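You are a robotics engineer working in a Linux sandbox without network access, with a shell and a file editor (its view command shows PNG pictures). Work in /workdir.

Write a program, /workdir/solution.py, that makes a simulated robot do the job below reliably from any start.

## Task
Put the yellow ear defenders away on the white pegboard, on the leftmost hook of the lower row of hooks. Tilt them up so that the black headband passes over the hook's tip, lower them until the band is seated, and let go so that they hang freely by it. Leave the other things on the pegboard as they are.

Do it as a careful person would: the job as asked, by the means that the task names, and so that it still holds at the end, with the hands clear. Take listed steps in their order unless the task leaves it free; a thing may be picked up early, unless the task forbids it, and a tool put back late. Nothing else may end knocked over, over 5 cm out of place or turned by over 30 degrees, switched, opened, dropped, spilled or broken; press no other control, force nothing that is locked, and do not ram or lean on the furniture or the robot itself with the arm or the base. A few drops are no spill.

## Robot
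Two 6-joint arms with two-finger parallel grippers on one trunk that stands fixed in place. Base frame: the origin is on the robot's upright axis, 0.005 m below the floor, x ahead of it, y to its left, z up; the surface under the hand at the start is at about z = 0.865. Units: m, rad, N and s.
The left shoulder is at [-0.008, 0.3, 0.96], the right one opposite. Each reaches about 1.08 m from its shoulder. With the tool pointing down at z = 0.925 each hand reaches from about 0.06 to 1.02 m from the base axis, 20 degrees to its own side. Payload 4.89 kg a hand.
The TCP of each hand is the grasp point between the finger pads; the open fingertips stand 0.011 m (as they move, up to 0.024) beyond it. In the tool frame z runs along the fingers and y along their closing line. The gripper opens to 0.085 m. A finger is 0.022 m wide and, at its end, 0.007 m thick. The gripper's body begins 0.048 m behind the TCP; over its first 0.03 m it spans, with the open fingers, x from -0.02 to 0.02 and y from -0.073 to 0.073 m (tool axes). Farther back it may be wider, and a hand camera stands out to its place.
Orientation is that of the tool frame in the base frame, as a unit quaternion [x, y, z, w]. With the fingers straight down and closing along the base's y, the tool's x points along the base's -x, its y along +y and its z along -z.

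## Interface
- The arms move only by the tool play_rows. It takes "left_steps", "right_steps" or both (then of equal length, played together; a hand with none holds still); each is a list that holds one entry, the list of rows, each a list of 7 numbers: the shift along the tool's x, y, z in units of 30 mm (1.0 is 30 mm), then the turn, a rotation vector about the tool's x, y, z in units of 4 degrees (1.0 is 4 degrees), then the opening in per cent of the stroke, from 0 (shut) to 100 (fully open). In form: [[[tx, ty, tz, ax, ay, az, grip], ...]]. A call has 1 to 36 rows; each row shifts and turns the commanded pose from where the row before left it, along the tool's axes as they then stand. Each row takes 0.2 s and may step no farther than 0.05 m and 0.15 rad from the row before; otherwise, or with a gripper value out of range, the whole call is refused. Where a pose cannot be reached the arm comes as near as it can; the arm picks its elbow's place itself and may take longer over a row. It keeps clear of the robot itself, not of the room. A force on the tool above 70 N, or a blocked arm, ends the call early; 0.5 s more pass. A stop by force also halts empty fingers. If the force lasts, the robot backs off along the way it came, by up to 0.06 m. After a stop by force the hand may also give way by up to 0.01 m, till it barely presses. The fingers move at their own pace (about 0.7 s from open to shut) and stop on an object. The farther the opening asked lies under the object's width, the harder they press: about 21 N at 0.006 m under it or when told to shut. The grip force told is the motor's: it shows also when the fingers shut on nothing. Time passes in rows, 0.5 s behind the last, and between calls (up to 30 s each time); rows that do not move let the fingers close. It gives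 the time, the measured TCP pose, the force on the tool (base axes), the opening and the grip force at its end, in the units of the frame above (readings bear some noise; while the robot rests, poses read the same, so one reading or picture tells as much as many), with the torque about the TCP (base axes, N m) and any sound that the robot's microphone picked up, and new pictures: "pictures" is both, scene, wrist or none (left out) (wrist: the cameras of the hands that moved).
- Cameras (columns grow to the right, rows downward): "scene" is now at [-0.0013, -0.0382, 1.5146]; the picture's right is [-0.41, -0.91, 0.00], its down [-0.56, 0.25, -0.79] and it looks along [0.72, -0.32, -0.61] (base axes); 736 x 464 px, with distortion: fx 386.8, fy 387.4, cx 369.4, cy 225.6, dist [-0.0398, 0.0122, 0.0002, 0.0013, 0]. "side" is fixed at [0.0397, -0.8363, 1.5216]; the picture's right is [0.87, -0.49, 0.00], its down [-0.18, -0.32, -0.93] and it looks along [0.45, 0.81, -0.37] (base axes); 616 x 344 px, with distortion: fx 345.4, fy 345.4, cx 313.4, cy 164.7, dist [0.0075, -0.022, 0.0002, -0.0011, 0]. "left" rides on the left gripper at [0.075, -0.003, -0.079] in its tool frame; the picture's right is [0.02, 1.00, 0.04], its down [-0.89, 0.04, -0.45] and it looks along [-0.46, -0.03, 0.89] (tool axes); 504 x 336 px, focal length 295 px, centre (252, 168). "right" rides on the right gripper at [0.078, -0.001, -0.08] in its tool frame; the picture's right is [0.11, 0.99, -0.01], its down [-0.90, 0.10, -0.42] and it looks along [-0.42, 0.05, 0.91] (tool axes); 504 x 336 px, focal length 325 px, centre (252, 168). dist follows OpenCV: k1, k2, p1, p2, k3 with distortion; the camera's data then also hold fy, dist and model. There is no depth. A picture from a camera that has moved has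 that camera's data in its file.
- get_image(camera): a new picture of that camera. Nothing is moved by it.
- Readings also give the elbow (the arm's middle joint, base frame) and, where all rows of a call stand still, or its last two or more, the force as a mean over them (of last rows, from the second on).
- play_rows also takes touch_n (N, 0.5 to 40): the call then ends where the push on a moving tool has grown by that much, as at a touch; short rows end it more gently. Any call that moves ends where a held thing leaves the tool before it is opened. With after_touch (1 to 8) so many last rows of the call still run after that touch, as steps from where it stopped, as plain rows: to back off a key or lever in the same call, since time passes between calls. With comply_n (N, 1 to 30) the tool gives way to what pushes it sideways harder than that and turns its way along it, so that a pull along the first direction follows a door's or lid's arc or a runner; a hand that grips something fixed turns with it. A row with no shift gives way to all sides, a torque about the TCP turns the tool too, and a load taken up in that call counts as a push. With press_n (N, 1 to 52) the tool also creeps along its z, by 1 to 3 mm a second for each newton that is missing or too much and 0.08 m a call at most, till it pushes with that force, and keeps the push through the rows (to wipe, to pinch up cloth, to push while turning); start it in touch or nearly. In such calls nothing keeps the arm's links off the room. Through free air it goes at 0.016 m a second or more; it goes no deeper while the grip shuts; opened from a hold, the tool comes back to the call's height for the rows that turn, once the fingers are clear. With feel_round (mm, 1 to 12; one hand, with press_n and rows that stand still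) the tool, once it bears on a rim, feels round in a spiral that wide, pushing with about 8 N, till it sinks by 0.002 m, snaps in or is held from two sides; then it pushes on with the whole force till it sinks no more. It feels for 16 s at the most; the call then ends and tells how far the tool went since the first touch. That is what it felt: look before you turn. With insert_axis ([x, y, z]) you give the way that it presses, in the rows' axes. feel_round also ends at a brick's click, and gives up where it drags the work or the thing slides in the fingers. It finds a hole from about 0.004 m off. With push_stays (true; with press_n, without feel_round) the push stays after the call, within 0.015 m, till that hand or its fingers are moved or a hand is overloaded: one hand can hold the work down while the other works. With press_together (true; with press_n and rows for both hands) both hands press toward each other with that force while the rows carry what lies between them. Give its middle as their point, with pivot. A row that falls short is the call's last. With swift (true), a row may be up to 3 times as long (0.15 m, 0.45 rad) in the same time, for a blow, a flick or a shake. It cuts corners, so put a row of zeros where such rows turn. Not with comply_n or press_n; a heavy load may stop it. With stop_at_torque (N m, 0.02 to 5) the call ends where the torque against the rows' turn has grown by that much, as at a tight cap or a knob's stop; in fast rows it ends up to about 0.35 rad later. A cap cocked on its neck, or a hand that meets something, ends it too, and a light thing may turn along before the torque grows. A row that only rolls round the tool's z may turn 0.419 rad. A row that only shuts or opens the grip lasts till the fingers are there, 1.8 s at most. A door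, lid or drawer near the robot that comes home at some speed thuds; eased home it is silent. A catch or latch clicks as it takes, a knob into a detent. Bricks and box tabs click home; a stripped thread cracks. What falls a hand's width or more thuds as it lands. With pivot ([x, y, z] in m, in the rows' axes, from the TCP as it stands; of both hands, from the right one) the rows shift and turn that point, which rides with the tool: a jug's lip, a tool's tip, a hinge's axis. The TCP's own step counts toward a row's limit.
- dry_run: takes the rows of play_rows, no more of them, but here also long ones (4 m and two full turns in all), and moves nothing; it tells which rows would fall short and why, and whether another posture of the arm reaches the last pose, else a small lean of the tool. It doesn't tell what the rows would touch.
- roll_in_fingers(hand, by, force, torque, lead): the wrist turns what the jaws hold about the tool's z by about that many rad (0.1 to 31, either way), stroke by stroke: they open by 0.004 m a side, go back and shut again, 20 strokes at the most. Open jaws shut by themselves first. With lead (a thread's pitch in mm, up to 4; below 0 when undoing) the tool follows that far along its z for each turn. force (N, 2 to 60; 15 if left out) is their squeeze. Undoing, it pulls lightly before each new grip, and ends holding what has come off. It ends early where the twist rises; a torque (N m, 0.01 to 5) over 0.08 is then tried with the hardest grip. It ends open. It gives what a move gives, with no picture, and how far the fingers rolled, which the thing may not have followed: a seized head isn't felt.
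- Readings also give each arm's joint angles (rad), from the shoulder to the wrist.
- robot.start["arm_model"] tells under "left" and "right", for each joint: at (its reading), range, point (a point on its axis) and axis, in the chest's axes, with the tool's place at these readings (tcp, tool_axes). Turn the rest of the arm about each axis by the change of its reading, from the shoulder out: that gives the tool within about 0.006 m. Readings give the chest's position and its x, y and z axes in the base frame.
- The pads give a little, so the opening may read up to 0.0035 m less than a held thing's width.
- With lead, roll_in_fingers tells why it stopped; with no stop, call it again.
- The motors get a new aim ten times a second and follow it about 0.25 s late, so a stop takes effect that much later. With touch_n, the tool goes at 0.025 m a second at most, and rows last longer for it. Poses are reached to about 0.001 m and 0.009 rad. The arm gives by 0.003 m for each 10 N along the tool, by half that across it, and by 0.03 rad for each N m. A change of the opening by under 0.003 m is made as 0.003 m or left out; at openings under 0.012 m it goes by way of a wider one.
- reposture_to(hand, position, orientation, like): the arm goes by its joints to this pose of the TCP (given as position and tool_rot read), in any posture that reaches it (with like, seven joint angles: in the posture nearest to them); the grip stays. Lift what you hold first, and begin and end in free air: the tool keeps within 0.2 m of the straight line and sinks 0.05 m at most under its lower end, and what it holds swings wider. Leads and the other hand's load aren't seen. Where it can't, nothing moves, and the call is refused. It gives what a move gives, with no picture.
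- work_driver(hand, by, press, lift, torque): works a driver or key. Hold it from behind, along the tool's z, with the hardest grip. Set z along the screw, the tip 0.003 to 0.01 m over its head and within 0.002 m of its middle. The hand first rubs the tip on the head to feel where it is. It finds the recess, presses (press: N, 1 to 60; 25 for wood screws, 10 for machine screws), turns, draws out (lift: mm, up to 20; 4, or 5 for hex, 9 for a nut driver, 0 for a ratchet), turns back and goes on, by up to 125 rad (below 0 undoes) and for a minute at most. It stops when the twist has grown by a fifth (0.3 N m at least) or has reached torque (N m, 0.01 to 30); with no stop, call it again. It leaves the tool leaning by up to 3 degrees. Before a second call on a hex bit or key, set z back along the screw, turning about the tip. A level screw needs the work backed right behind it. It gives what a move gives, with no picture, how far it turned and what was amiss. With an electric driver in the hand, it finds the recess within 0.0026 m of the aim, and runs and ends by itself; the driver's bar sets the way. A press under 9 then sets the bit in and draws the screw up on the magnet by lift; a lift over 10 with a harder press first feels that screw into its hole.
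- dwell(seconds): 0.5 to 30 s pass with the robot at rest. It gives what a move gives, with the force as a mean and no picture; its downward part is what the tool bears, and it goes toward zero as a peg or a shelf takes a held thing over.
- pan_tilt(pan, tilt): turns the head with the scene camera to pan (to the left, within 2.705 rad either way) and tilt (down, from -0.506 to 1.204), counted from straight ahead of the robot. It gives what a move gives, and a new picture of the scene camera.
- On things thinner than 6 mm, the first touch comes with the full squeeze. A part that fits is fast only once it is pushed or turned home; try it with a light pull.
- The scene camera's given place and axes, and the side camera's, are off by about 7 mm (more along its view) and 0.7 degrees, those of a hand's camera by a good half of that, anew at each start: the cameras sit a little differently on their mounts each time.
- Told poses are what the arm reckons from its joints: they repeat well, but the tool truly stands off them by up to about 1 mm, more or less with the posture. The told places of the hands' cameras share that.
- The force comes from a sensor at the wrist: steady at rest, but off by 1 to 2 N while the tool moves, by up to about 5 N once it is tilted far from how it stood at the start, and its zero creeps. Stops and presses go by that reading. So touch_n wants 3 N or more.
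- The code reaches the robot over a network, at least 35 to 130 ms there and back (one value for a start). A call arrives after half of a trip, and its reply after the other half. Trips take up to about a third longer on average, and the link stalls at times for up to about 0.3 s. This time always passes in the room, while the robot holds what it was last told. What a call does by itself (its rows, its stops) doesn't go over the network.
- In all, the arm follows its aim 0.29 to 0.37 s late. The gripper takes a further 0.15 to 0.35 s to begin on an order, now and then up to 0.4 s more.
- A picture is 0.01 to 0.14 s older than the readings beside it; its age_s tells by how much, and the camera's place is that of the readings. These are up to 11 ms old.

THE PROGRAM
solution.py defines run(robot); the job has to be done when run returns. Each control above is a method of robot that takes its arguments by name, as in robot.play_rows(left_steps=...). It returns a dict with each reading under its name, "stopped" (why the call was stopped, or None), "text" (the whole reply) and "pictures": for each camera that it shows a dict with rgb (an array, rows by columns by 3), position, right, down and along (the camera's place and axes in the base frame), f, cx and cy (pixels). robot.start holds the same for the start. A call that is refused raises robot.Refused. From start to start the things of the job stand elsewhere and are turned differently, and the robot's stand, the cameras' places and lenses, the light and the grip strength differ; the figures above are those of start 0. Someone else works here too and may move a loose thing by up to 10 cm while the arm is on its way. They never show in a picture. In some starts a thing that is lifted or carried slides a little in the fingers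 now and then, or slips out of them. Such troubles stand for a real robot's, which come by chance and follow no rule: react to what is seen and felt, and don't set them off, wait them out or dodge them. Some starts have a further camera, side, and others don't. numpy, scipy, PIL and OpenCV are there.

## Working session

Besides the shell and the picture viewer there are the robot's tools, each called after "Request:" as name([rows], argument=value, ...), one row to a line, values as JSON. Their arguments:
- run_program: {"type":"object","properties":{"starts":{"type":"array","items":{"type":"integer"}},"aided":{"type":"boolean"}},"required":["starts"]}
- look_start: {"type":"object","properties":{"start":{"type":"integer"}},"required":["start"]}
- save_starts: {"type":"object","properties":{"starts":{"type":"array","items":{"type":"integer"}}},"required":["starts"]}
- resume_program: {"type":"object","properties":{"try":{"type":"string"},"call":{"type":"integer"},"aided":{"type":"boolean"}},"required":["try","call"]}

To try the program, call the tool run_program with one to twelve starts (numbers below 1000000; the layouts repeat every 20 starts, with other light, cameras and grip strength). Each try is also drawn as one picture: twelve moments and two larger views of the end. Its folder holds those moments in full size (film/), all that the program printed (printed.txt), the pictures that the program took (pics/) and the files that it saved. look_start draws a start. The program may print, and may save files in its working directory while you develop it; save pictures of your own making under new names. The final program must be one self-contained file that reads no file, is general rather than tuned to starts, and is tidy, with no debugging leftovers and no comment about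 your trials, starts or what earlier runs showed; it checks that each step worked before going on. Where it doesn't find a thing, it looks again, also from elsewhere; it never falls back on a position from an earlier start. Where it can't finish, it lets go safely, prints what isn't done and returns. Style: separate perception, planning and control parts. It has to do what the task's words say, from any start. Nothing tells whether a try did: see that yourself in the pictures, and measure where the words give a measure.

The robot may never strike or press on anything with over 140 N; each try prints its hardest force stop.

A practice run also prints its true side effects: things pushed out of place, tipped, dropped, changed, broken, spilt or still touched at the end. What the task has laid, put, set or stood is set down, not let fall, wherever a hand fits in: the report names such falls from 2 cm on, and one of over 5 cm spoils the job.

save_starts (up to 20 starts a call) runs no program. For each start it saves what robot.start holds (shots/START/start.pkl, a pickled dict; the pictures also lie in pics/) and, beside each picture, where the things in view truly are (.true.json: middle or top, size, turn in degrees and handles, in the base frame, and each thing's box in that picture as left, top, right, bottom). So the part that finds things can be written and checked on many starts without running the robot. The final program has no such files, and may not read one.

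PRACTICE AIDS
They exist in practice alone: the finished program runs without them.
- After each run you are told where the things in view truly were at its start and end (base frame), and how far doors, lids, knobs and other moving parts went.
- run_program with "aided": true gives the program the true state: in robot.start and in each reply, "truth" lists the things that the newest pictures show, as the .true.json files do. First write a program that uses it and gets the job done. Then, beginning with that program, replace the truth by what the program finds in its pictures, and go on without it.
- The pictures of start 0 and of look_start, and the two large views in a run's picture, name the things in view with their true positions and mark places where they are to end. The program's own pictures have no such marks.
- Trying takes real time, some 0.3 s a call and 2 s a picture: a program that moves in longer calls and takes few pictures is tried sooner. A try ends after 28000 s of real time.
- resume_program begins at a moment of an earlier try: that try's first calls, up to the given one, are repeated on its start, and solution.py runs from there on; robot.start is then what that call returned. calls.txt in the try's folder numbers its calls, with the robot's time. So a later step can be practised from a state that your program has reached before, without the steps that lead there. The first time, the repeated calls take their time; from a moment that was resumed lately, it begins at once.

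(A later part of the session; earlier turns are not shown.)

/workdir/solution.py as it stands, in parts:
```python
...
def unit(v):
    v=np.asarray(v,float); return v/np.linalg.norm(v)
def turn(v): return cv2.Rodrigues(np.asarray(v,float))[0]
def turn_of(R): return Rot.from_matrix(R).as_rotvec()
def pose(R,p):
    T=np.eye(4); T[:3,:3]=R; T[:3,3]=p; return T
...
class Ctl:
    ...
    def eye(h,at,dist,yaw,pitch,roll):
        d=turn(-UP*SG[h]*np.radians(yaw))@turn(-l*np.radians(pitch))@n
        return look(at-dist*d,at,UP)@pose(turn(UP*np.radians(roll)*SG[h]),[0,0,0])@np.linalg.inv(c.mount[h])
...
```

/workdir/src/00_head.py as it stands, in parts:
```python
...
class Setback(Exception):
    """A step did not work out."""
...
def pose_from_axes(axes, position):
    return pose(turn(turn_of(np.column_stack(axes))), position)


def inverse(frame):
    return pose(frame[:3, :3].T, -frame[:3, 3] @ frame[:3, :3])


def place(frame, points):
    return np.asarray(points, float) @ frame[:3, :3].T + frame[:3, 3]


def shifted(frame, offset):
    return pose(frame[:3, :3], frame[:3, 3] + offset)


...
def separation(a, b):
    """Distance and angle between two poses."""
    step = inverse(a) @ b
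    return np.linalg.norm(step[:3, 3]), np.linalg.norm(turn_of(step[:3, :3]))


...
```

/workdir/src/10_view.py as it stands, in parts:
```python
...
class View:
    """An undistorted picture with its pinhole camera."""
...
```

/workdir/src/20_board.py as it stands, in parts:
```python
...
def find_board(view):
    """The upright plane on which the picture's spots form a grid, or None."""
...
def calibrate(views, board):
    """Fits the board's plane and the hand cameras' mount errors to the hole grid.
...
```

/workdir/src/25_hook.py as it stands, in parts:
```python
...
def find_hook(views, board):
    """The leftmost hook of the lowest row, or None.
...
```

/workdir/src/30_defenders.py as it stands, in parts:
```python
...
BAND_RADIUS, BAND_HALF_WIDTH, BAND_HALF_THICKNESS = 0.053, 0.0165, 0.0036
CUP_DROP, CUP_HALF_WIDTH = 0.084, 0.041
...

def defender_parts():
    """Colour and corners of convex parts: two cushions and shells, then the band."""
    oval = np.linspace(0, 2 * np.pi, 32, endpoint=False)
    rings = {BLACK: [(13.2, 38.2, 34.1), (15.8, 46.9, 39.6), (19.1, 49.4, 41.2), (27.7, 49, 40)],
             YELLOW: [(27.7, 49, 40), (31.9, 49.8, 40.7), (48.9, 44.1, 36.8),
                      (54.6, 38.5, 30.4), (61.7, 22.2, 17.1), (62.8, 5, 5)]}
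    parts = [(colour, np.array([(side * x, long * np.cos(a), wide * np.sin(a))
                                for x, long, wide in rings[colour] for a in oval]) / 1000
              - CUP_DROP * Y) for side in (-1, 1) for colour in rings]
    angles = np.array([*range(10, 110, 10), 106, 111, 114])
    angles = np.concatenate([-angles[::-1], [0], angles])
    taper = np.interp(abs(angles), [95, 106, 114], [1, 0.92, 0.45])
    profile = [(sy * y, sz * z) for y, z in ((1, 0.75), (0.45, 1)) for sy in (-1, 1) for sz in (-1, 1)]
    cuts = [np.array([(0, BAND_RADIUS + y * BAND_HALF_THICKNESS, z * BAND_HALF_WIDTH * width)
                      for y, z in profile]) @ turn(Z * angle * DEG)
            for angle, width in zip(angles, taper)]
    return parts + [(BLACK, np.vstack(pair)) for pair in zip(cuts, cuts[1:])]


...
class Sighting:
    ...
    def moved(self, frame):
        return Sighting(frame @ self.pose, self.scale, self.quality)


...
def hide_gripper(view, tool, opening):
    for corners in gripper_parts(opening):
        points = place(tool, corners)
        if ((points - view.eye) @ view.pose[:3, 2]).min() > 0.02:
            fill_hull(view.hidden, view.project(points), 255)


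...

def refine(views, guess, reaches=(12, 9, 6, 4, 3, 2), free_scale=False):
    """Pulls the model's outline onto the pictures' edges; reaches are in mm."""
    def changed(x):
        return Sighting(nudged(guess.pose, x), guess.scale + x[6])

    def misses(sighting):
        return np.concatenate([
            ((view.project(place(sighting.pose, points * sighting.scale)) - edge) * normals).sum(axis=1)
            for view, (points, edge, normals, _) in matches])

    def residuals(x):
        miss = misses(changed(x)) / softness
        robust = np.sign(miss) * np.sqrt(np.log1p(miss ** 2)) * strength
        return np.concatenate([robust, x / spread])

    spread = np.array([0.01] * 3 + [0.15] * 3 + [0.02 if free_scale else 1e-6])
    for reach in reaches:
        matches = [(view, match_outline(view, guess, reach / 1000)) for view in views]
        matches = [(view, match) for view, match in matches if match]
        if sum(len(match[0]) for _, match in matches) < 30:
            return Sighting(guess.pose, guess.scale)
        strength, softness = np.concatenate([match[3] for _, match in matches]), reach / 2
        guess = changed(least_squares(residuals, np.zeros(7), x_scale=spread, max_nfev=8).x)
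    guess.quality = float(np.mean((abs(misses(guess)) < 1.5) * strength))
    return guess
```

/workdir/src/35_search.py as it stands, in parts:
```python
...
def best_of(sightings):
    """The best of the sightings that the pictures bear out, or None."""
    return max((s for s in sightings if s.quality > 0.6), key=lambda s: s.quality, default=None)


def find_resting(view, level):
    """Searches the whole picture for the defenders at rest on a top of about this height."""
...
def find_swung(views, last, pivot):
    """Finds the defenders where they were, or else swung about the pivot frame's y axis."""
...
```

```bash
cd /workdir && cat > src/40_plan.py <<'EOF'
# --------------------------------------------------------------------------
# Planning
# --------------------------------------------------------------------------

FACING = np.diag([-1.0, 1, -1])
PARKED = {hand: pose(FACING, [0.33, 0.6 * side, 1.38]) for hand, side in OUTWARD.items()}
SURVEY_VIEWS = (0.38, 5, 30, 25), (0.33, 42, 25, 0), (0.33, 28, 0, -30)
WATCH_VIEWS = (0.36, 56, 12, 0), (0.36, 42, 28, 0), (0.36, 62, -5, 0)
APPROACH, LIFT = 0.09, 0.15
FAR_FROM_HOOK, NEAR_HOOK = 0.2, 0.075
OVER_TIP, OFF_BOARD = 0.025, 0.008


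class Arm:
    """Kinematics of one arm, from the model that the robot tells."""

    def __init__(self, start, hand):
        model = {key: np.array(value) for key, value in start["arm_model"][hand].items()}
        chest = pose_from_axes(start["chest axes"], start["chest position"])
        self.used = np.ptp(model["range"], axis=1) > 0
        self.zero = model["at"][self.used]
        self.low, self.high = (model["range"][self.used] + [0.05, -0.05]).T
        self.points = place(chest, model["point"][self.used])
        self.axes = [unit(chest[:3, :3] @ axis) for axis in model["axis"][self.used]]
        self.tool = chest @ pose_from_axes(model["tool_axes"], model["tcp"])

    def forward(self, joints):
        """The tool's pose and the Jacobian."""
        frame, points, axes = np.eye(4), [], []
        for point, axis, angle in zip(self.points, self.axes, joints - self.zero):
            points.append(place(frame, point))
            axes.append(frame[:3, :3] @ axis)
            rotation = turn(axis * angle)
            frame = frame @ pose(rotation, point - rotation @ point)
        tool = frame @ self.tool
        return tool, np.hstack([np.cross(axes, tool[:3, 3] - points), axes]).T

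    def solve(self, goal, joints):
        """Joint angles near the given ones that put the tool at the goal, or None."""
        weights = np.repeat([1, 0.3], 3)
        for _ in range(30):
            tool, jacobian = self.forward(joints)
            miss = weights * np.r_[goal[:3, 3] - tool[:3, 3], turn_of(goal[:3, :3] @ tool[:3, :3].T)]
            if np.linalg.norm(miss) < 2e-4:
                return joints if ((self.low < joints) & (joints < self.high)).all() else None
            jacobian *= weights[:, None]
            step = jacobian.T @ np.linalg.solve(jacobian @ jacobian.T + 1e-5 * np.eye(6), miss)
            joints = joints + step * min(1, 0.4 / abs(step).max())
        return None

    def route(self, joints, start, goal, stride):
        """Poses on a straight way to the goal and the last joint angles, or None.

        The wrist rolls the long way round if the short way runs into its limit.
        """
        travel, across = goal[:3, 3] - start[:3, 3], np.cross(start[:3, 2], goal[:3, 2])
        swing = unit(across) * np.arctan2(np.linalg.norm(across), start[:3, 2] @ goal[:3, 2])
        short_roll = turn_of((turn(swing) @ start[:3, :3]).T @ goal[:3, :3])[2]
        for roll in short_roll, short_roll - np.copysign(2 * np.pi, short_roll):
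            length = max(np.linalg.norm(travel), np.hypot(roll, np.linalg.norm(swing)) / 3)
            poses = [pose(turn(swing * t) @ start[:3, :3] @ turn(Z * roll * t), start[:3, 3] + travel * t)
                     for t in np.linspace(0, 1, int(length / stride) + 2)[1:]]
            reached = joints
            for waypoint in poses:
                reached = self.solve(waypoint, reached)
                if reached is None:
                    break
            else:
                return poses, reached
        return None

    def can_follow(self, joints, poses):
        for start, goal in zip(poses, poses[1:]):
            way = self.route(joints, start, goal, 0.08)
            if way is None:
                return False
            joints = way[1]
        return True


def viewpoint(hand, target, distance, yaw, pitch, roll):
    """Pose of a camera that looks at a frame on the board from the hand's own side."""
    side = OUTWARD[hand] * DEG
    axes = turn(-Y * yaw * side) @ turn(X * pitch * DEG) @ FACING @ turn(Z * roll * side)
    return target @ pose(axes, -distance * axes[:, 2])


def band_grasp(side, angle, lean, scale):
    """Tool pose, in the defenders' frame, that pinches the band this far round from its crown.

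    The crown stays free for the hook, and the hand's camera is on the cups' side.
    """
    on_band = pose(turn(-Z * side * angle * DEG)) @ pose(np.diag([side, -side, -1]), Y * BAND_RADIUS * scale)
    return on_band @ pose(turn(-Y * lean * DEG)) @ pose(np.eye(3), -0.007 * Z)


def grasp_options():
    """Hand, side, angle and lean of the grasps, the handiest first."""
    return [(hand, side, angle, lean) for angle, lean in ((85, 0), (70, 0), (55, 20))
            for hand, side in (("left", -1), ("right", 1), ("left", 1), ("right", -1))]


def hover_pose(tool, mount, lying):
    """The tool, moved so that its camera has the whole of the defenders in view."""
    camera = tool @ mount
    return shifted(tool, lying.middle - 0.27 * camera[:3, 2] - camera[:3, 3])


def backed_off(tool, distance):
    return shifted(tool, -distance * tool[:3, 2])


def hanging_pose(hook, scale, height, standoff=0.0):
    """The defenders with their crown this far over the hook's seat and out from it.

    They lean as much as the cups need to stay off the board.
    """
    seat = max(hook.length + 0.003 - BAND_HALF_WIDTH * scale, BAND_HALF_WIDTH * scale + OFF_BOARD)
    bulge = max(CUP_HALF_WIDTH * scale + OFF_BOARD - seat, 0)
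    axes = turn(-X * np.arcsin(bulge / (BAND_RADIUS + CUP_DROP) / scale))
    return hook.pose @ pose(axes, [0, height, seat + standoff] - axes[:, 1] * BAND_RADIUS * scale)


def threading_pose(hook, scale, standoff):
    return hanging_pose(hook, scale, hook.rise + OVER_TIP, standoff)


def carry_poses(lying, hook):
    """The defenders lifted, turned with the crown to the board, and tilted up before the hook."""
    lifted = shifted(lying.pose, LIFT * Z)
    turned = hook.pose @ pose(turn(-X * 90 * DEG), [0, lifted[2, 3] - hook.pose[2, 3], 0.5])
    return [lifted, turned, threading_pose(hook, lying.scale, FAR_FROM_HOOK)]


def is_seated(sighting, hook):
    """Whether the defenders are upright with their crown on the prongs, behind the tips."""
    local = inverse(hook.pose) @ sighting.pose
    x, y, z = place(local, Y * BAND_RADIUS * sighting.scale)
    trace("crown", np.array([x, y, z]) * 1000, turn_of(local[:3, :3]) / DEG, sighting.quality)  # DEV
    return abs(x) < 0.015 and 0 < y < 0.019 and 0 < z < hook.length and local[1, 1] > np.cos(20 * DEG)


EOF
cat > src/50_control.py <<'EOF'
# --------------------------------------------------------------------------
# Control
# --------------------------------------------------------------------------

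BRISK, LOADED, GENTLE, CREEP = 0.045, 0.03, 0.01, 0.00125  # m per row
SHUT, LOOSE, AJAR, WIDE = 0, 28, 40, 100                   # per cent of the jaws' stroke


class Rig:
    """The robot's moves and cameras, with its latest readings."""

    def __init__(self, robot):
        self.robot = robot
        self.readings = robot.start
        self.arms = {hand: Arm(robot.start, hand) for hand in OUTWARD}
        self.openings = dict.fromkeys(OUTWARD, WIDE)
        self.mount_errors = {}
        self.mounts = {hand: inverse(self.tool(hand)) @ self.view(hand, robot.start).pose
                       for hand in OUTWARD}

    def tool(self, hand):
        rotation = Rotation.from_quat(self.readings[f"{hand}_tool_rot"])
        return pose(rotation.as_matrix(), self.readings[f"{hand}_position"])

    def joints(self, hand):
        return np.array(self.readings[f"{hand}_joint angles"])[self.arms[hand].used]

    def width(self, hand):
        return self.readings[f"{hand}_width"]

    def holds(self, hand):
        return self.openings[hand] == SHUT and self.width(hand) > 0.004

    def can_follow(self, hand, poses):
        return self.arms[hand].can_follow(self.joints(hand), [self.tool(hand), *poses])

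    def view(self, camera, reply=None):
        """The camera's picture from the reply, or else a new one."""
        if not reply or camera not in reply["pictures"]:
            reply = self.robot.get_image(camera=camera)
        view = View(camera, reply["pictures"][camera], self.mount_errors.get(camera, np.zeros(6)))
        for hand in OUTWARD:
            hide_gripper(view, self.tool(hand), self.width(hand))
        return view

    def look(self, pan, tilt):
        self.readings = self.robot.pan_tilt(pan=pan, tilt=tilt)
        return self.view("scene", self.readings)

    def wait(self, seconds):
        self.readings = self.robot.dwell(seconds=seconds)

    def play(self, hand, steps, **options):
        """Plays shifts and turns of the tool; tells whether a touch ended them."""
        was_holding = self.holds(hand)
        units = np.repeat([0.03, 4 * DEG], 3)
        rows = [[*(step / units).tolist(), self.openings[hand]] for step in steps]
        for first in range(0, len(rows), 36):
            self.readings = self.robot.play_rows(**{f"{hand}_steps": [rows[first:first + 36]]}, **options)
            stop = self.readings["stopped"]
            if stop and "as much as was asked" not in stop:
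                raise Setback(stop)
            if was_holding and not self.holds(hand):
                raise Setback("the fingers are empty")
            if stop:
                return True
        return False

    def set_jaws(self, hand, opening):
        self.openings[hand] = opening
        self.play(hand, np.zeros((3, 6)))

    def move(self, hand, goal, stride=BRISK, **options):
        """Takes the tool straight to the goal; tells whether a touch ended the move."""
        for _ in range(2):
            start = self.tool(hand)
            way = self.arms[hand].route(self.joints(hand), start, goal, stride)
            if way is None:
                break
            steps = [inverse(a) @ b for a, b in zip([start, *way[0]], way[0])]
            if self.play(hand, [np.r_[s[:3, 3], turn_of(s[:3, :3])] for s in steps], **options):
                return True
            distance, angle = separation(self.tool(hand), goal)
            if distance < 0.006 and angle < 3 * DEG:
                return False
            trace("short", hand, distance, angle / DEG)  # DEV
        raise Setback(f"the {hand} hand cannot reach {np.round(goal[:3, 3], 2)}")

    def aim(self, hand, camera):
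        """Brings the hand's camera to a pose if the arm can; tells whether it did."""
        goal = camera @ inverse(self.mounts[hand])
        if not self.can_follow(hand, [goal]):
            trace("no view", hand)  # DEV
            return False
        if separation(self.tool(hand), goal)[0] > 0.01:
            self.move(hand, goal)
        return True

    def park(self, hand):
        self.openings[hand] = WIDE
        if separation(self.tool(hand), PARKED[hand])[0] > 0.01:
            self.move(hand, PARKED[hand])


EOF
cat > src/60_job.py <<'EOF'
# --------------------------------------------------------------------------
# The job
# --------------------------------------------------------------------------

BENCH_LEVEL = 0.865  # only seeds the search; heights come from the pictures
ATTEMPTS = 8


def survey(rig, target):
    """Pictures of a place on the board from all round, by both hands."""
    views = []
    for hand in OUTWARD:
        views += [rig.view(hand) for where in SURVEY_VIEWS
                  if rig.aim(hand, viewpoint(hand, target, *where))]
        rig.park(hand)
    return views


def locate_hook(rig):
    """Finds the hook, and calibrates the hand cameras on the pegboard on the way."""
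    for pan, tilt, height in ((0, 0.2, 0.5), (0.15, 0.1, 0.42), (-0.15, 0.1, 0.58),
                              (0.5, 0.2, 0.3), (-0.5, 0.2, 0.5)):
        board = find_board(rig.look(pan, tilt))
        if board is None:
            continue
        rig.mount_errors = {}
        views = survey(rig, board.pose @ pose(np.eye(3), [0.095, height * board.size[1], 0]))
        try:
            board, rig.mount_errors = calibrate(views, board)
        except Setback as setback:
            print(f"Looking again: {setback}.")
            continue
        hook = find_hook(views, board)
        if hook:
            return hook
    raise Setback("the hook was not found")


def bench_views(rig):
    """Pictures of the bench: by the head in several directions, then by the hands."""
    for pan, tilt in (0, 0.85), (0.5, 0.9), (-0.5, 0.9), (0, 1.15):
        yield rig.look(pan, tilt)
    for hand, side in OUTWARD.items():
        for x in 0.25, 0.5:
            rig.move(hand, pose(FACING, [x, 0.1 * side, BENCH_LEVEL + 0.4]))
            view = rig.view(hand)
            rig.park(hand)
            yield view


def locate_defenders(rig):
    for view in bench_views(rig):
        lying = find_resting(view, BENCH_LEVEL)
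        if lying:
            trace("lying", lying.middle * 1000, lying.quality)  # DEV
            return lying
    raise Setback("the ear defenders were not found")


class Attempt:
    """One go at taking the defenders from where they lie to the hook."""

    def __init__(self, rig, hook, lying, options):
        self.rig, self.hook, self.lying = rig, hook, lying
        self.grasp_failed = False
        for self.option in options:
            self.hand = self.option[0]
            if self.is_in_reach():
                self.held = lying.moved(inverse(self.grasp_pose()))
                trace("plan", self.option)  # DEV
                return
        raise Setback("no arm can take the ear defenders to the hook")

    def grasp_pose(self):
        return self.lying.pose @ band_grasp(*self.option[1:], self.lying.scale)

    def is_in_reach(self):
        tool, scale = self.grasp_pose(), self.lying.scale
        carried = [*carry_poses(self.lying, self.hook), threading_pose(self.hook, scale, -0.015)]
        return self.rig.can_follow(self.hand, [
            hover_pose(tool, self.rig.mounts[self.hand], self.lying), backed_off(tool, APPROACH), tool,
            *(goal @ inverse(self.lying.pose) @ tool for goal in carried)])

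    def bring(self, goal, stride, **options):
        return self.rig.move(self.hand, goal @ inverse(self.held.pose), stride, **options)

    def confirm_lying(self, leeway):
        """A new picture by the hand, which has to show the defenders about where they were."""
        view = self.rig.view(self.hand)
        seen = best_of([refine([view], self.lying), refine([view], self.lying, WIDE_REACHES)])
        trace("confirm", seen and (round(seen.quality, 2), (seen.middle - self.lying.middle) * 1000))  # DEV
        if not seen or separation(seen.pose, self.lying.pose)[0] > leeway:
            raise Setback("the ear defenders are not where they were seen")
        return view, seen

    def pick_up(self):
        rig, hand = self.rig, self.hand
        rig.move(hand, hover_pose(self.grasp_pose(), rig.mounts[hand], self.lying))
        far_view, self.lying = self.confirm_lying(0.05)
        rig.openings[hand] = AJAR
        rig.move(hand, backed_off(self.grasp_pose(), APPROACH), LOADED)
        near_view, _ = self.confirm_lying(0.01)
        self.lying = refine([far_view, near_view], self.lying, free_scale=True)
        trace("lying", self.lying.middle * 1000, self.lying.scale, self.lying.quality)  # DEV
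        self.grasp_failed = True
        if rig.move(hand, self.grasp_pose(), touch_n=6):
            raise Setback("the fingers met something on their way to the band")
        rig.set_jaws(hand, SHUT)
        if rig.width(hand) > 0.018:
            rig.set_jaws(hand, AJAR)
            raise Setback("the fingers shut on something thicker than the band")
        self.grasp_failed = False
        self.held = self.lying.moved(inverse(rig.tool(hand)))

    def watch(self, expected):
        """The defenders near the hook, as both hands' cameras see them."""
        rig, watcher = self.rig, OTHER[self.hand]
        target = self.hook.pose @ pose(np.eye(3), [0, -0.03, 0.09])
        for where in WATCH_VIEWS:
            if rig.aim(watcher, viewpoint(watcher, target, *where)):
                seen = find_swung([rig.view(self.hand), rig.view(watcher)], expected, rig.tool(self.hand))
                if seen:
                    return seen
        return None

    def measure_hold(self):
        """Sees how the defenders sit in the fingers now."""
        seen = self.watch(self.held.moved(self.rig.tool(self.hand)))
        if not seen:
            raise Setback("the ear defenders are not seen in the hand")
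        before = self.held.pose  # DEV
        self.held = seen.moved(inverse(self.rig.tool(self.hand)))
        trace("hold", seen.quality, (inverse(before) @ self.held.pose)[:3, 3] * 1000, turn_of((inverse(before) @ self.held.pose)[:3, :3]) / DEG)  # DEV
        if -self.held.pose[2, 2] < np.cos(45 * DEG):
            raise Setback("the ear defenders have swung too far in the fingers")
        return seen

    def tilt_up(self):
        for goal in carry_poses(self.lying, self.hook):
            self.bring(goal, LOADED)
        self.measure_hold()

    def advance(self, standoff):
        """Brings the band, higher than the hook's tip, to this distance from the seat."""
        goal = threading_pose(self.hook, self.held.scale, standoff)
        for _ in range(4):
            self.bring(goal, LOADED, touch_n=5)
            distance, angle = separation(self.measure_hold().pose, goal)
            if distance < 0.004 and angle < 3 * DEG:
                return
        raise Setback("the band does not pass over the hook")

    def seat(self):
        for _ in range(3):
            touched = self.bring(hanging_pose(self.hook, self.held.scale, 0), CREEP, touch_n=3)
            trace("lowered", touched, self.rig.readings[self.hand + "_contact_force"])  # DEV
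            if is_seated(self.measure_hold(), self.hook) and touched:
                return
        raise Setback("the band does not seat on the hook")

    def let_go(self):
        """Opens the fingers a little and draws them off the band, across it."""
        self.rig.set_jaws(self.hand, max(LOOSE, self.rig.openings[self.hand]))
        tool = self.rig.tool(self.hand)
        self.rig.move(self.hand, shifted(tool, 0.12 * (tool @ self.held.pose)[:3, 2]), GENTLE)

    def is_at_hook(self):
        return np.linalg.norm(self.rig.tool(self.hand)[:3, 3] - self.hook.pose[:3, 3]) < FAR_FROM_HOOK

    def lay_back(self):
        """Returns the defenders to the bench by the way they came."""
        rig, hand = self.rig, self.hand
        lifted, turned, tilted = carry_poses(self.lying, self.hook)
        if self.is_at_hook():
            now = rig.tool(hand) @ self.held.pose
            self.bring(shifted(now, Z * (tilted[2, 3] - now[2, 3])), GENTLE)
            if self.bring(tilted, GENTLE, touch_n=10):
                return
        if rig.tool(hand)[2, 3] > turned[2, 3] + 0.05:
            rig.move(hand, turned @ inverse(self.lying.pose) @ self.grasp_pose(), LOADED)
        # After a swing in the fingers the hand leans half of it, to keep off the bench itself.
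        swing = turn_of((inverse(self.grasp_pose()) @ self.lying.pose @ inverse(self.held.pose))[:3, :3])
        down = self.grasp_pose() @ pose(turn(swing / 2))
        rig.move(hand, shifted(down, LIFT * Z), LOADED)
        rig.move(hand, down, GENTLE / 3, touch_n=4)

    def run(self):
        """Tells whether the defenders hang on the hook; either way the hands end empty."""
        try:
            self.pick_up()
            self.tilt_up()
            self.advance(NEAR_HOOK)
            self.advance(0.0)
            self.seat()
        except Setback as setback:
            print(f"Setback: {setback}.")
            self.rig.wait(1.5)
            if self.rig.holds(self.hand):
                try:
                    self.lay_back()
                except Setback as further:
                    print(f"Setback: {further}.")
        at_hook = self.is_at_hook()
        self.let_go()
        if not at_hook:
            return False
        self.rig.wait(1.0)
        hanging = hanging_pose(self.hook, self.held.scale, 0.01)
        seen = self.watch(Sighting(hanging, self.held.scale))
        return bool(seen) and is_seated(seen, self.hook)


def put_away(rig):
    for hand in OUTWARD:
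        rig.park(hand)
    hook = locate_hook(rig)
    trace("hook top", place(hook.pose, [0, 0.0042, 0.0338]) * 1000)  # DEV
    options = grasp_options()
    for _ in range(ATTEMPTS):
        attempt = Attempt(rig, hook, locate_defenders(rig), options)
        hangs = attempt.run()
        for hand in attempt.hand, OTHER[attempt.hand]:
            rig.park(hand)
        if hangs:
            return
        if attempt.grasp_failed:
            options.sort(key=lambda option: option == attempt.option)
    raise Setback("every attempt failed")


def run(robot):
    try:
        put_away(Rig(robot))
        print("Done: the ear defenders hang by their band on the hook.")
    except (Setback, robot.Refused) as reason:
        print(f"Not done: the ear defenders are not put away, because {reason}.")
EOF
python - <<'EOF'
s=open('/workdir/src/30_defenders.py').read()
s=s.replace("reaches=(12, 9, 6, 4, 3, 2)","reaches=WIDE_REACHES[2:]")
s=s.replace("\n\n\ndef defender_parts","\nWIDE_REACHES = 24, 18, 12, 9, 6, 4, 3, 2\n\n\ndef defender_parts")
open('/workdir/src/30_defenders.py','w').write(s)
EOF
cat > dev/build.py <<'EOF'
import glob,sys
src=''.join(open(f).read() for f in sorted(glob.glob('/workdir/src/[0-9]*.py')))
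if sys.argv[1:]==['final']:
    src=''.join(l for l in src.splitlines(True) if not l.rstrip().endswith('# DEV'))
else:
    src+='''

np.set_printoptions(suppress=True,precision=1,linewidth=200)
_T=[]
def trace(*a): _T.append(' '.join(str(np.round(x,3) if isinstance(x,(float,np.floating)) else x) for x in a))
_print=print
def print(*a): _T.append(' '.join(map(str,a))); _print(*a)
class _Rec:
    def __init__(s,r): s.r=r; s.start=r.start; s.Refused=r.Refused; s.log=[('start',{},r.start)]; s.last=r.start
    def __getattr__(s,n):
        def f(**k):
            o=getattr(s.r,n)(**k)
            if 'clock' in o: s.last=o
            s.log.append((n,k,dict(s.last,**o)))
            h=[x[:-6] for x in k if x.endswith('_steps')]
            _T.append(f"  [{len(s.log)-1}] {n} {s.last['clock']} "+(f"{h[0]} {len(k[h[0]+'_steps'][0])} {o[h[0]+'_position']} F{o[h[0]+'_contact_force']} w{o[h[0]+'_width']} {(o['stopped'] or '')[:70]}" if h else str(k)))
            return o
        return f
_run=run
def run(robot):
    import pickle
    r=_Rec(robot)
    try: _run(r)
    finally:
        pickle.dump(r.log,open('log.pkl','wb')); open('trace.txt','w').write('\\n'.join(_T)+'\\n')
'''
open('/workdir/solution.py','w').write(src)
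EOF
python dev/build.py && python -c "import solution" && wc solution.py; df -h /workdir | tail -1
```

```text
 1078  5479 47861 solution.py
/dev/vda        252G  1.7G   80G   3% /
```

Request:
run_program(starts=[9,2], aided=true)

```text
start 9: the program ran to its end; ended at 104 s after 49 calls; force stops 0; side effects: none; picture: runs/006_start9/film.png
truly, at the start (base frame, m): ear defenders middle [0.353, -0.045, 0.893], turned 108.0 degrees; bottom left pegboard hook top [0.974, 0.031, 1.314], turned -87.0 degrees
truly, at the end (base frame, m): ear defenders middle [0.962, 0.034, 1.229], turned -87.0 degrees; bottom left pegboard hook top [0.974, 0.031, 1.314], turned -87.0 degrees
truly, parts that move: parts scale tare button slides from 0 (shut) to 2 (open) mm: -0 at the start, -0 to -0 on the way, -0 at the end; top right small parts cabinet drawer slides from 0 (shut) to 125 (open) mm: 0 at the start, 0 to 0 on the way, 0 at the end; second right small parts cabinet drawer slides from 0 (shut) to 125 (open) mm: 0 at the start, 0 to 0 on the way, 0 at the end; first aid cabinet door turns from 0 (shut) to 105 (open) degrees: 0 at the start, 0 to 0 on the way, 0 at the end; top middle small parts cabinet drawer slides from 0 (shut) to 125 (open) mm: 0 at the start, 0 to 0 on the way, 0 at the end; third right small parts cabinet drawer slides from 0 (shut) to 125 (open) mm: 0 at the start, 0 to 0 on the way, 0 at the end; second middle small parts cabinet drawer slides from 0 (shut) to 125 (open) mm: 0 at the start, 0 to 0 on the way, 0 at the end; bottom right small parts cabinet drawer slides from 0 (shut) to 125 (open) mm: 0 at the start, 0 to 0 on the way, 0 at the end
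Done: the ear defenders hang by their band on the hook.

start 2: the program ran to its end; ended at 103 s after 46 calls; force stops 0; side effects: none; picture: runs/006_start2/film.png
truly, at the start (base frame, m): ear defenders middle [0.347, 0.013, 0.911], turned 135.0 degrees; bottom left pegboard hook top [0.935, 0.036, 1.332], turned -88.0 degrees
truly, at the end (base frame, m): ear defenders middle [0.922, 0.036, 1.248], turned -88.0 degrees; bottom left pegboard hook top [0.935, 0.036, 1.332], turned -88.0 degrees
truly, parts that move: parts scale tare button slides from 0 (shut) to 2 (open) mm: -0 at the start, -0 to -0 on the way, -0 at the end; top right small parts cabinet drawer slides from 0 (shut) to 125 (open) mm: 0 at the start, 0 to 0 on the way, 0 at the end; second right small parts cabinet drawer slides from 0 (shut) to 125 (open) mm: 0 at the start, 0 to 0 on the way, 0 at the end; first aid cabinet door turns from 0 (shut) to 105 (open) degrees: 0 at the start, 0 to 0 on the way, 0 at the end; top middle small parts cabinet drawer slides from 0 (shut) to 125 (open) mm: 0 at the start, 0 to 0 on the way, 0 at the end; third right small parts cabinet drawer slides from 0 (shut) to 125 (open) mm: 0 at the start, 0 to 0 on the way, 0 at the end; second middle small parts cabinet drawer slides from 0 (shut) to 125 (open) mm: 0 at the start, 0 to 0 on the way, 0 at the end; bottom right small parts cabinet drawer slides from 0 (shut) to 125 (open) mm: 0 at the start, 0 to 0 on the way, 0 at the end
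Done: the ear defenders hang by their band on the hook.
```

```bash
cd /workdir && cut -c1-150 runs/006_start2/trace.txt; grep -v '^  \[' runs/006_start9/trace.txt | cut -c1-170
```

```text
  [1] play_rows 2.7 left 10 [0.33, 0.5995, 1.38] F[0.0, 0.3, 0.1] w0.0851 
  [2] play_rows 5.6 right 11 [0.3294, -0.5996, 1.3808] F[-0.1, 0.1, 0.3] w0.0851 
  [3] pan_tilt 7.1 {'pan': 0, 'tilt': 0.2}
  [4] play_rows 11.5 left 16 [0.7019, 0.0168, 1.2243] F[-0.2, -0.2, 1.9] w0.0851 
  [5] get_image 11.5 {'camera': 'left'}
  [6] play_rows 13.7 left 7 [0.7946, 0.1621, 1.272] F[-3.7, 1.8, 1.5] w0.0851 
  [7] get_image 13.7 {'camera': 'left'}
  [8] play_rows 15.8 left 6 [0.7704, 0.1375, 1.3615] F[-2.9, 0.6, 1.5] w0.0851 
  [9] get_image 15.8 {'camera': 'left'}
  [10] play_rows 19.8 left 15 [0.3298, 0.5997, 1.3784] F[0.1, 0.4, -0.6] w0.0851 
  [11] play_rows 24.8 right 17 [0.7087, 0.0044, 1.2255] F[0.9, -0.8, -1.9] w0.0851 
  [12] get_image 24.8 {'camera': 'right'}
  [13] play_rows 27.0 right 7 [0.7999, -0.134, 1.2771] F[1.7, 0.5, -2.0] w0.0851 
  [14] get_image 27.0 {'camera': 'right'}
  [15] play_rows 29.1 right 6 [0.7782, -0.1129, 1.3684] F[1.6, 0.2, -2.2] w0.0851 
  [16] get_image 29.1 {'camera': 'right'}
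  [17] play_rows 33.0 right 15 [0.3314, -0.6011, 1.3817] F[0.0, 0.3, 0.5] w0.0851 
calibrate 0.072 0.202 25.423 [-0.1  0.1  0.  -0.9  0.4 -1.4 -0.3 -0.6 -0.  -1.9  0.6  0.4 -0.4 -0.2  1.2]
prongs [(76.0, 489.0, 0.53), (88.0, 285.0, 0.49), (67.0, 283.0, 0.46), (331.0, 286.0, 0.31), (253.0, 487.0, 0.29), (268.0, 508.0, 0.14), (76.0, 294.0,
hook 2 9.665 44.0 [ 0.  17.7 17.7]
hook top [ 934.    35.2 1331.1]
  [18] pan_tilt 35.7 {'pan': 0, 'tilt': 0.85}
lying [342.3  10.4 905.1] 1.0
plan ('left', -1, 85, 0)
  [19] play_rows 47.4 left 19 [0.3393, 0.0014, 1.0762] F[0.8, -0.4, -0.2] w0.0851 
  [20] get_image 47.4 {'camera': 'left'}
confirm (0.92, array([7. , 4.6, 0.5]))
  [21] play_rows 49.1 left 4 [0.3438, -0.0658, 0.993] F[0.6, -0.4, -0.3] w0.034 
  [22] get_image 49.1 {'camera': 'left'}
confirm (0.84, array([ 0.1, -0.4, -0.5]))
lying [349.1  14.8 903.7] 1.007 0.87
  [23] play_rows 53.7 left 3 [0.353, -0.0558, 0.9023] F[0.5, -0.2, -0.1] w0.034 
  [24] play_rows 55.6 left 3 [0.353, -0.0558, 0.9024] F[1.4, -0.4, 0.3] w0.0106 
  [25] play_rows 57.4 left 5 [0.3524, -0.0565, 1.0532] F[1.1, 0.0, -2.4] w0.0112 
  [26] play_rows 63.5 left 27 [0.4726, 0.0714, 1.0546] F[-0.3, 0.5, -2.8] w0.0112 
  [27] play_rows 67.7 left 16 [0.7215, 0.0811, 1.3229] F[0.5, -1.2, -0.8] w0.0106 
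  [28] play_rows 71.2 right 14 [0.7406, -0.1821, 1.2888] F[1.4, 0.5, -1.4] w0.0851 
  [29] get_image 71.2 {'camera': 'left'}
  [30] get_image 71.2 {'camera': 'right'}
hold 0.934 [ -1.1   2.8 -10.1] [29.5 -6.8  0.1]
  [31] play_rows 78.2 left 6 [0.8362, 0.0811, 1.3319] F[1.4, -2.0, -0.3] w0.0106 
  [32] get_image 78.2 {'camera': 'left'}
  [33] get_image 78.2 {'camera': 'right'}
hold 0.942 [-0.2 -0.5 -0.2] [ 0.1  0.2 -0.2]
  [34] play_rows 82.3 left 3 [0.9114, 0.0841, 1.3319] F[1.4, -2.2, -0.7] w0.0106 
  [35] get_image 82.3 {'camera': 'left'}
  [36] get_image 82.3 {'camera': 'right'}
hold 0.924 [0.7 0.9 0.6] [ 0.1 -0.1 -0. ]
  [37] play_rows 88.8 left 35 [0.9099, 0.0852, 1.3018] F[1.8, -2.2, -0.5] w0.0106 stopped in row 28 (left hand): the force on the tool changed by as m
lowered True [1.8, -2.2, -0.5]
  [38] get_image 88.8 {'camera': 'left'}
  [39] get_image 88.8 {'camera': 'right'}
hold 0.899 [-0.4  0.1  0.1] [ 0.1 -0.1  0.1]
crown [-0.7 13.  31.9] [-7.7 -0.1 -0.1] 0.899
  [40] play_rows 90.6 left 3 [0.91, 0.0852, 1.3018] F[0.9, -1.7, 1.3] w0.0238 
  [41] play_rows 93.7 left 12 [0.7913, 0.0823, 1.3171] F[1.9, -2.5, 1.2] w0.0238 
  [42] dwell 95.3 {'seconds': 1.0}
  [43] get_image 95.3 {'camera': 'left'}
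  [44] get_image 95.3 {'camera': 'right'}
crown [ 0.2 12.1 33. ] [-3.2 -0.2 -1.2] 0.943
  [45] play_rows 99.6 left 16 [0.3306, 0.5994, 1.3812] F[0.0, 0.3, -0.2] w0.0848 
  [46] play_rows 103.1 right 14 [0.3282, -0.5979, 1.3795] F[0.0, -0.2, 0.4] w0.0851 
Done: the ear defenders hang by their band on the hook.
calibrate 0.118 0.286 25.381 [-0.1 -0.1 -0.  -0.9  0.7  0.1 -0.1 -2.   1.3 -0.4  0.8  0.9  0.6 -1.1 -0. ]
prongs [(87.0, 283.0, 0.53), (76.0, 487.0, 0.53), (67.0, 283.0, 0.43), (253.0, 487.0, 0.36), (331.0, 286.0, 0.29), (177.0, 414.0, 0.21), (87.0, 301.0, 0.16)]
hook 2 9.756 46.0 [ 0.  19.4 14.1]
hook top [ 975.3   30.  1313.3]
lying [352.  -43.9 883.4] 0.998
plan ('left', -1, 85, 0)
confirm (0.9, array([ 4.2, -2. ,  1.9]))
confirm (0.79, array([-0.8, -0.6, -0.9]))
lying [355.4 -46.1 882.9] 1.009 0.845
hold 0.887 [-4.5  0.5  4.5] [ 6.8 -1.6  1.2]
hold 0.902 [1.4 1.3 3.3] [-0.5  0.2 -0.8]
hold 0.916 [-0.2 -0.4  0.1] [-0.1 -0.   0. ]
hold 0.908 [ 0.5 -0.  -0.6] [ 0.4  0.  -0.4]
lowered True [-0.2, 1.8, -3.6]
hold 0.899 [-0.2  0.   0.4] [-0.1 -0.   0.2]
crown [-0.4 16.  31.3] [-7.2 -0.   0.2] 0.899
crown [ 3.1 11.8 30.7] [-3.9  0.  -5.7] 0.934
Done: the ear defenders hang by their band on the hook.
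```

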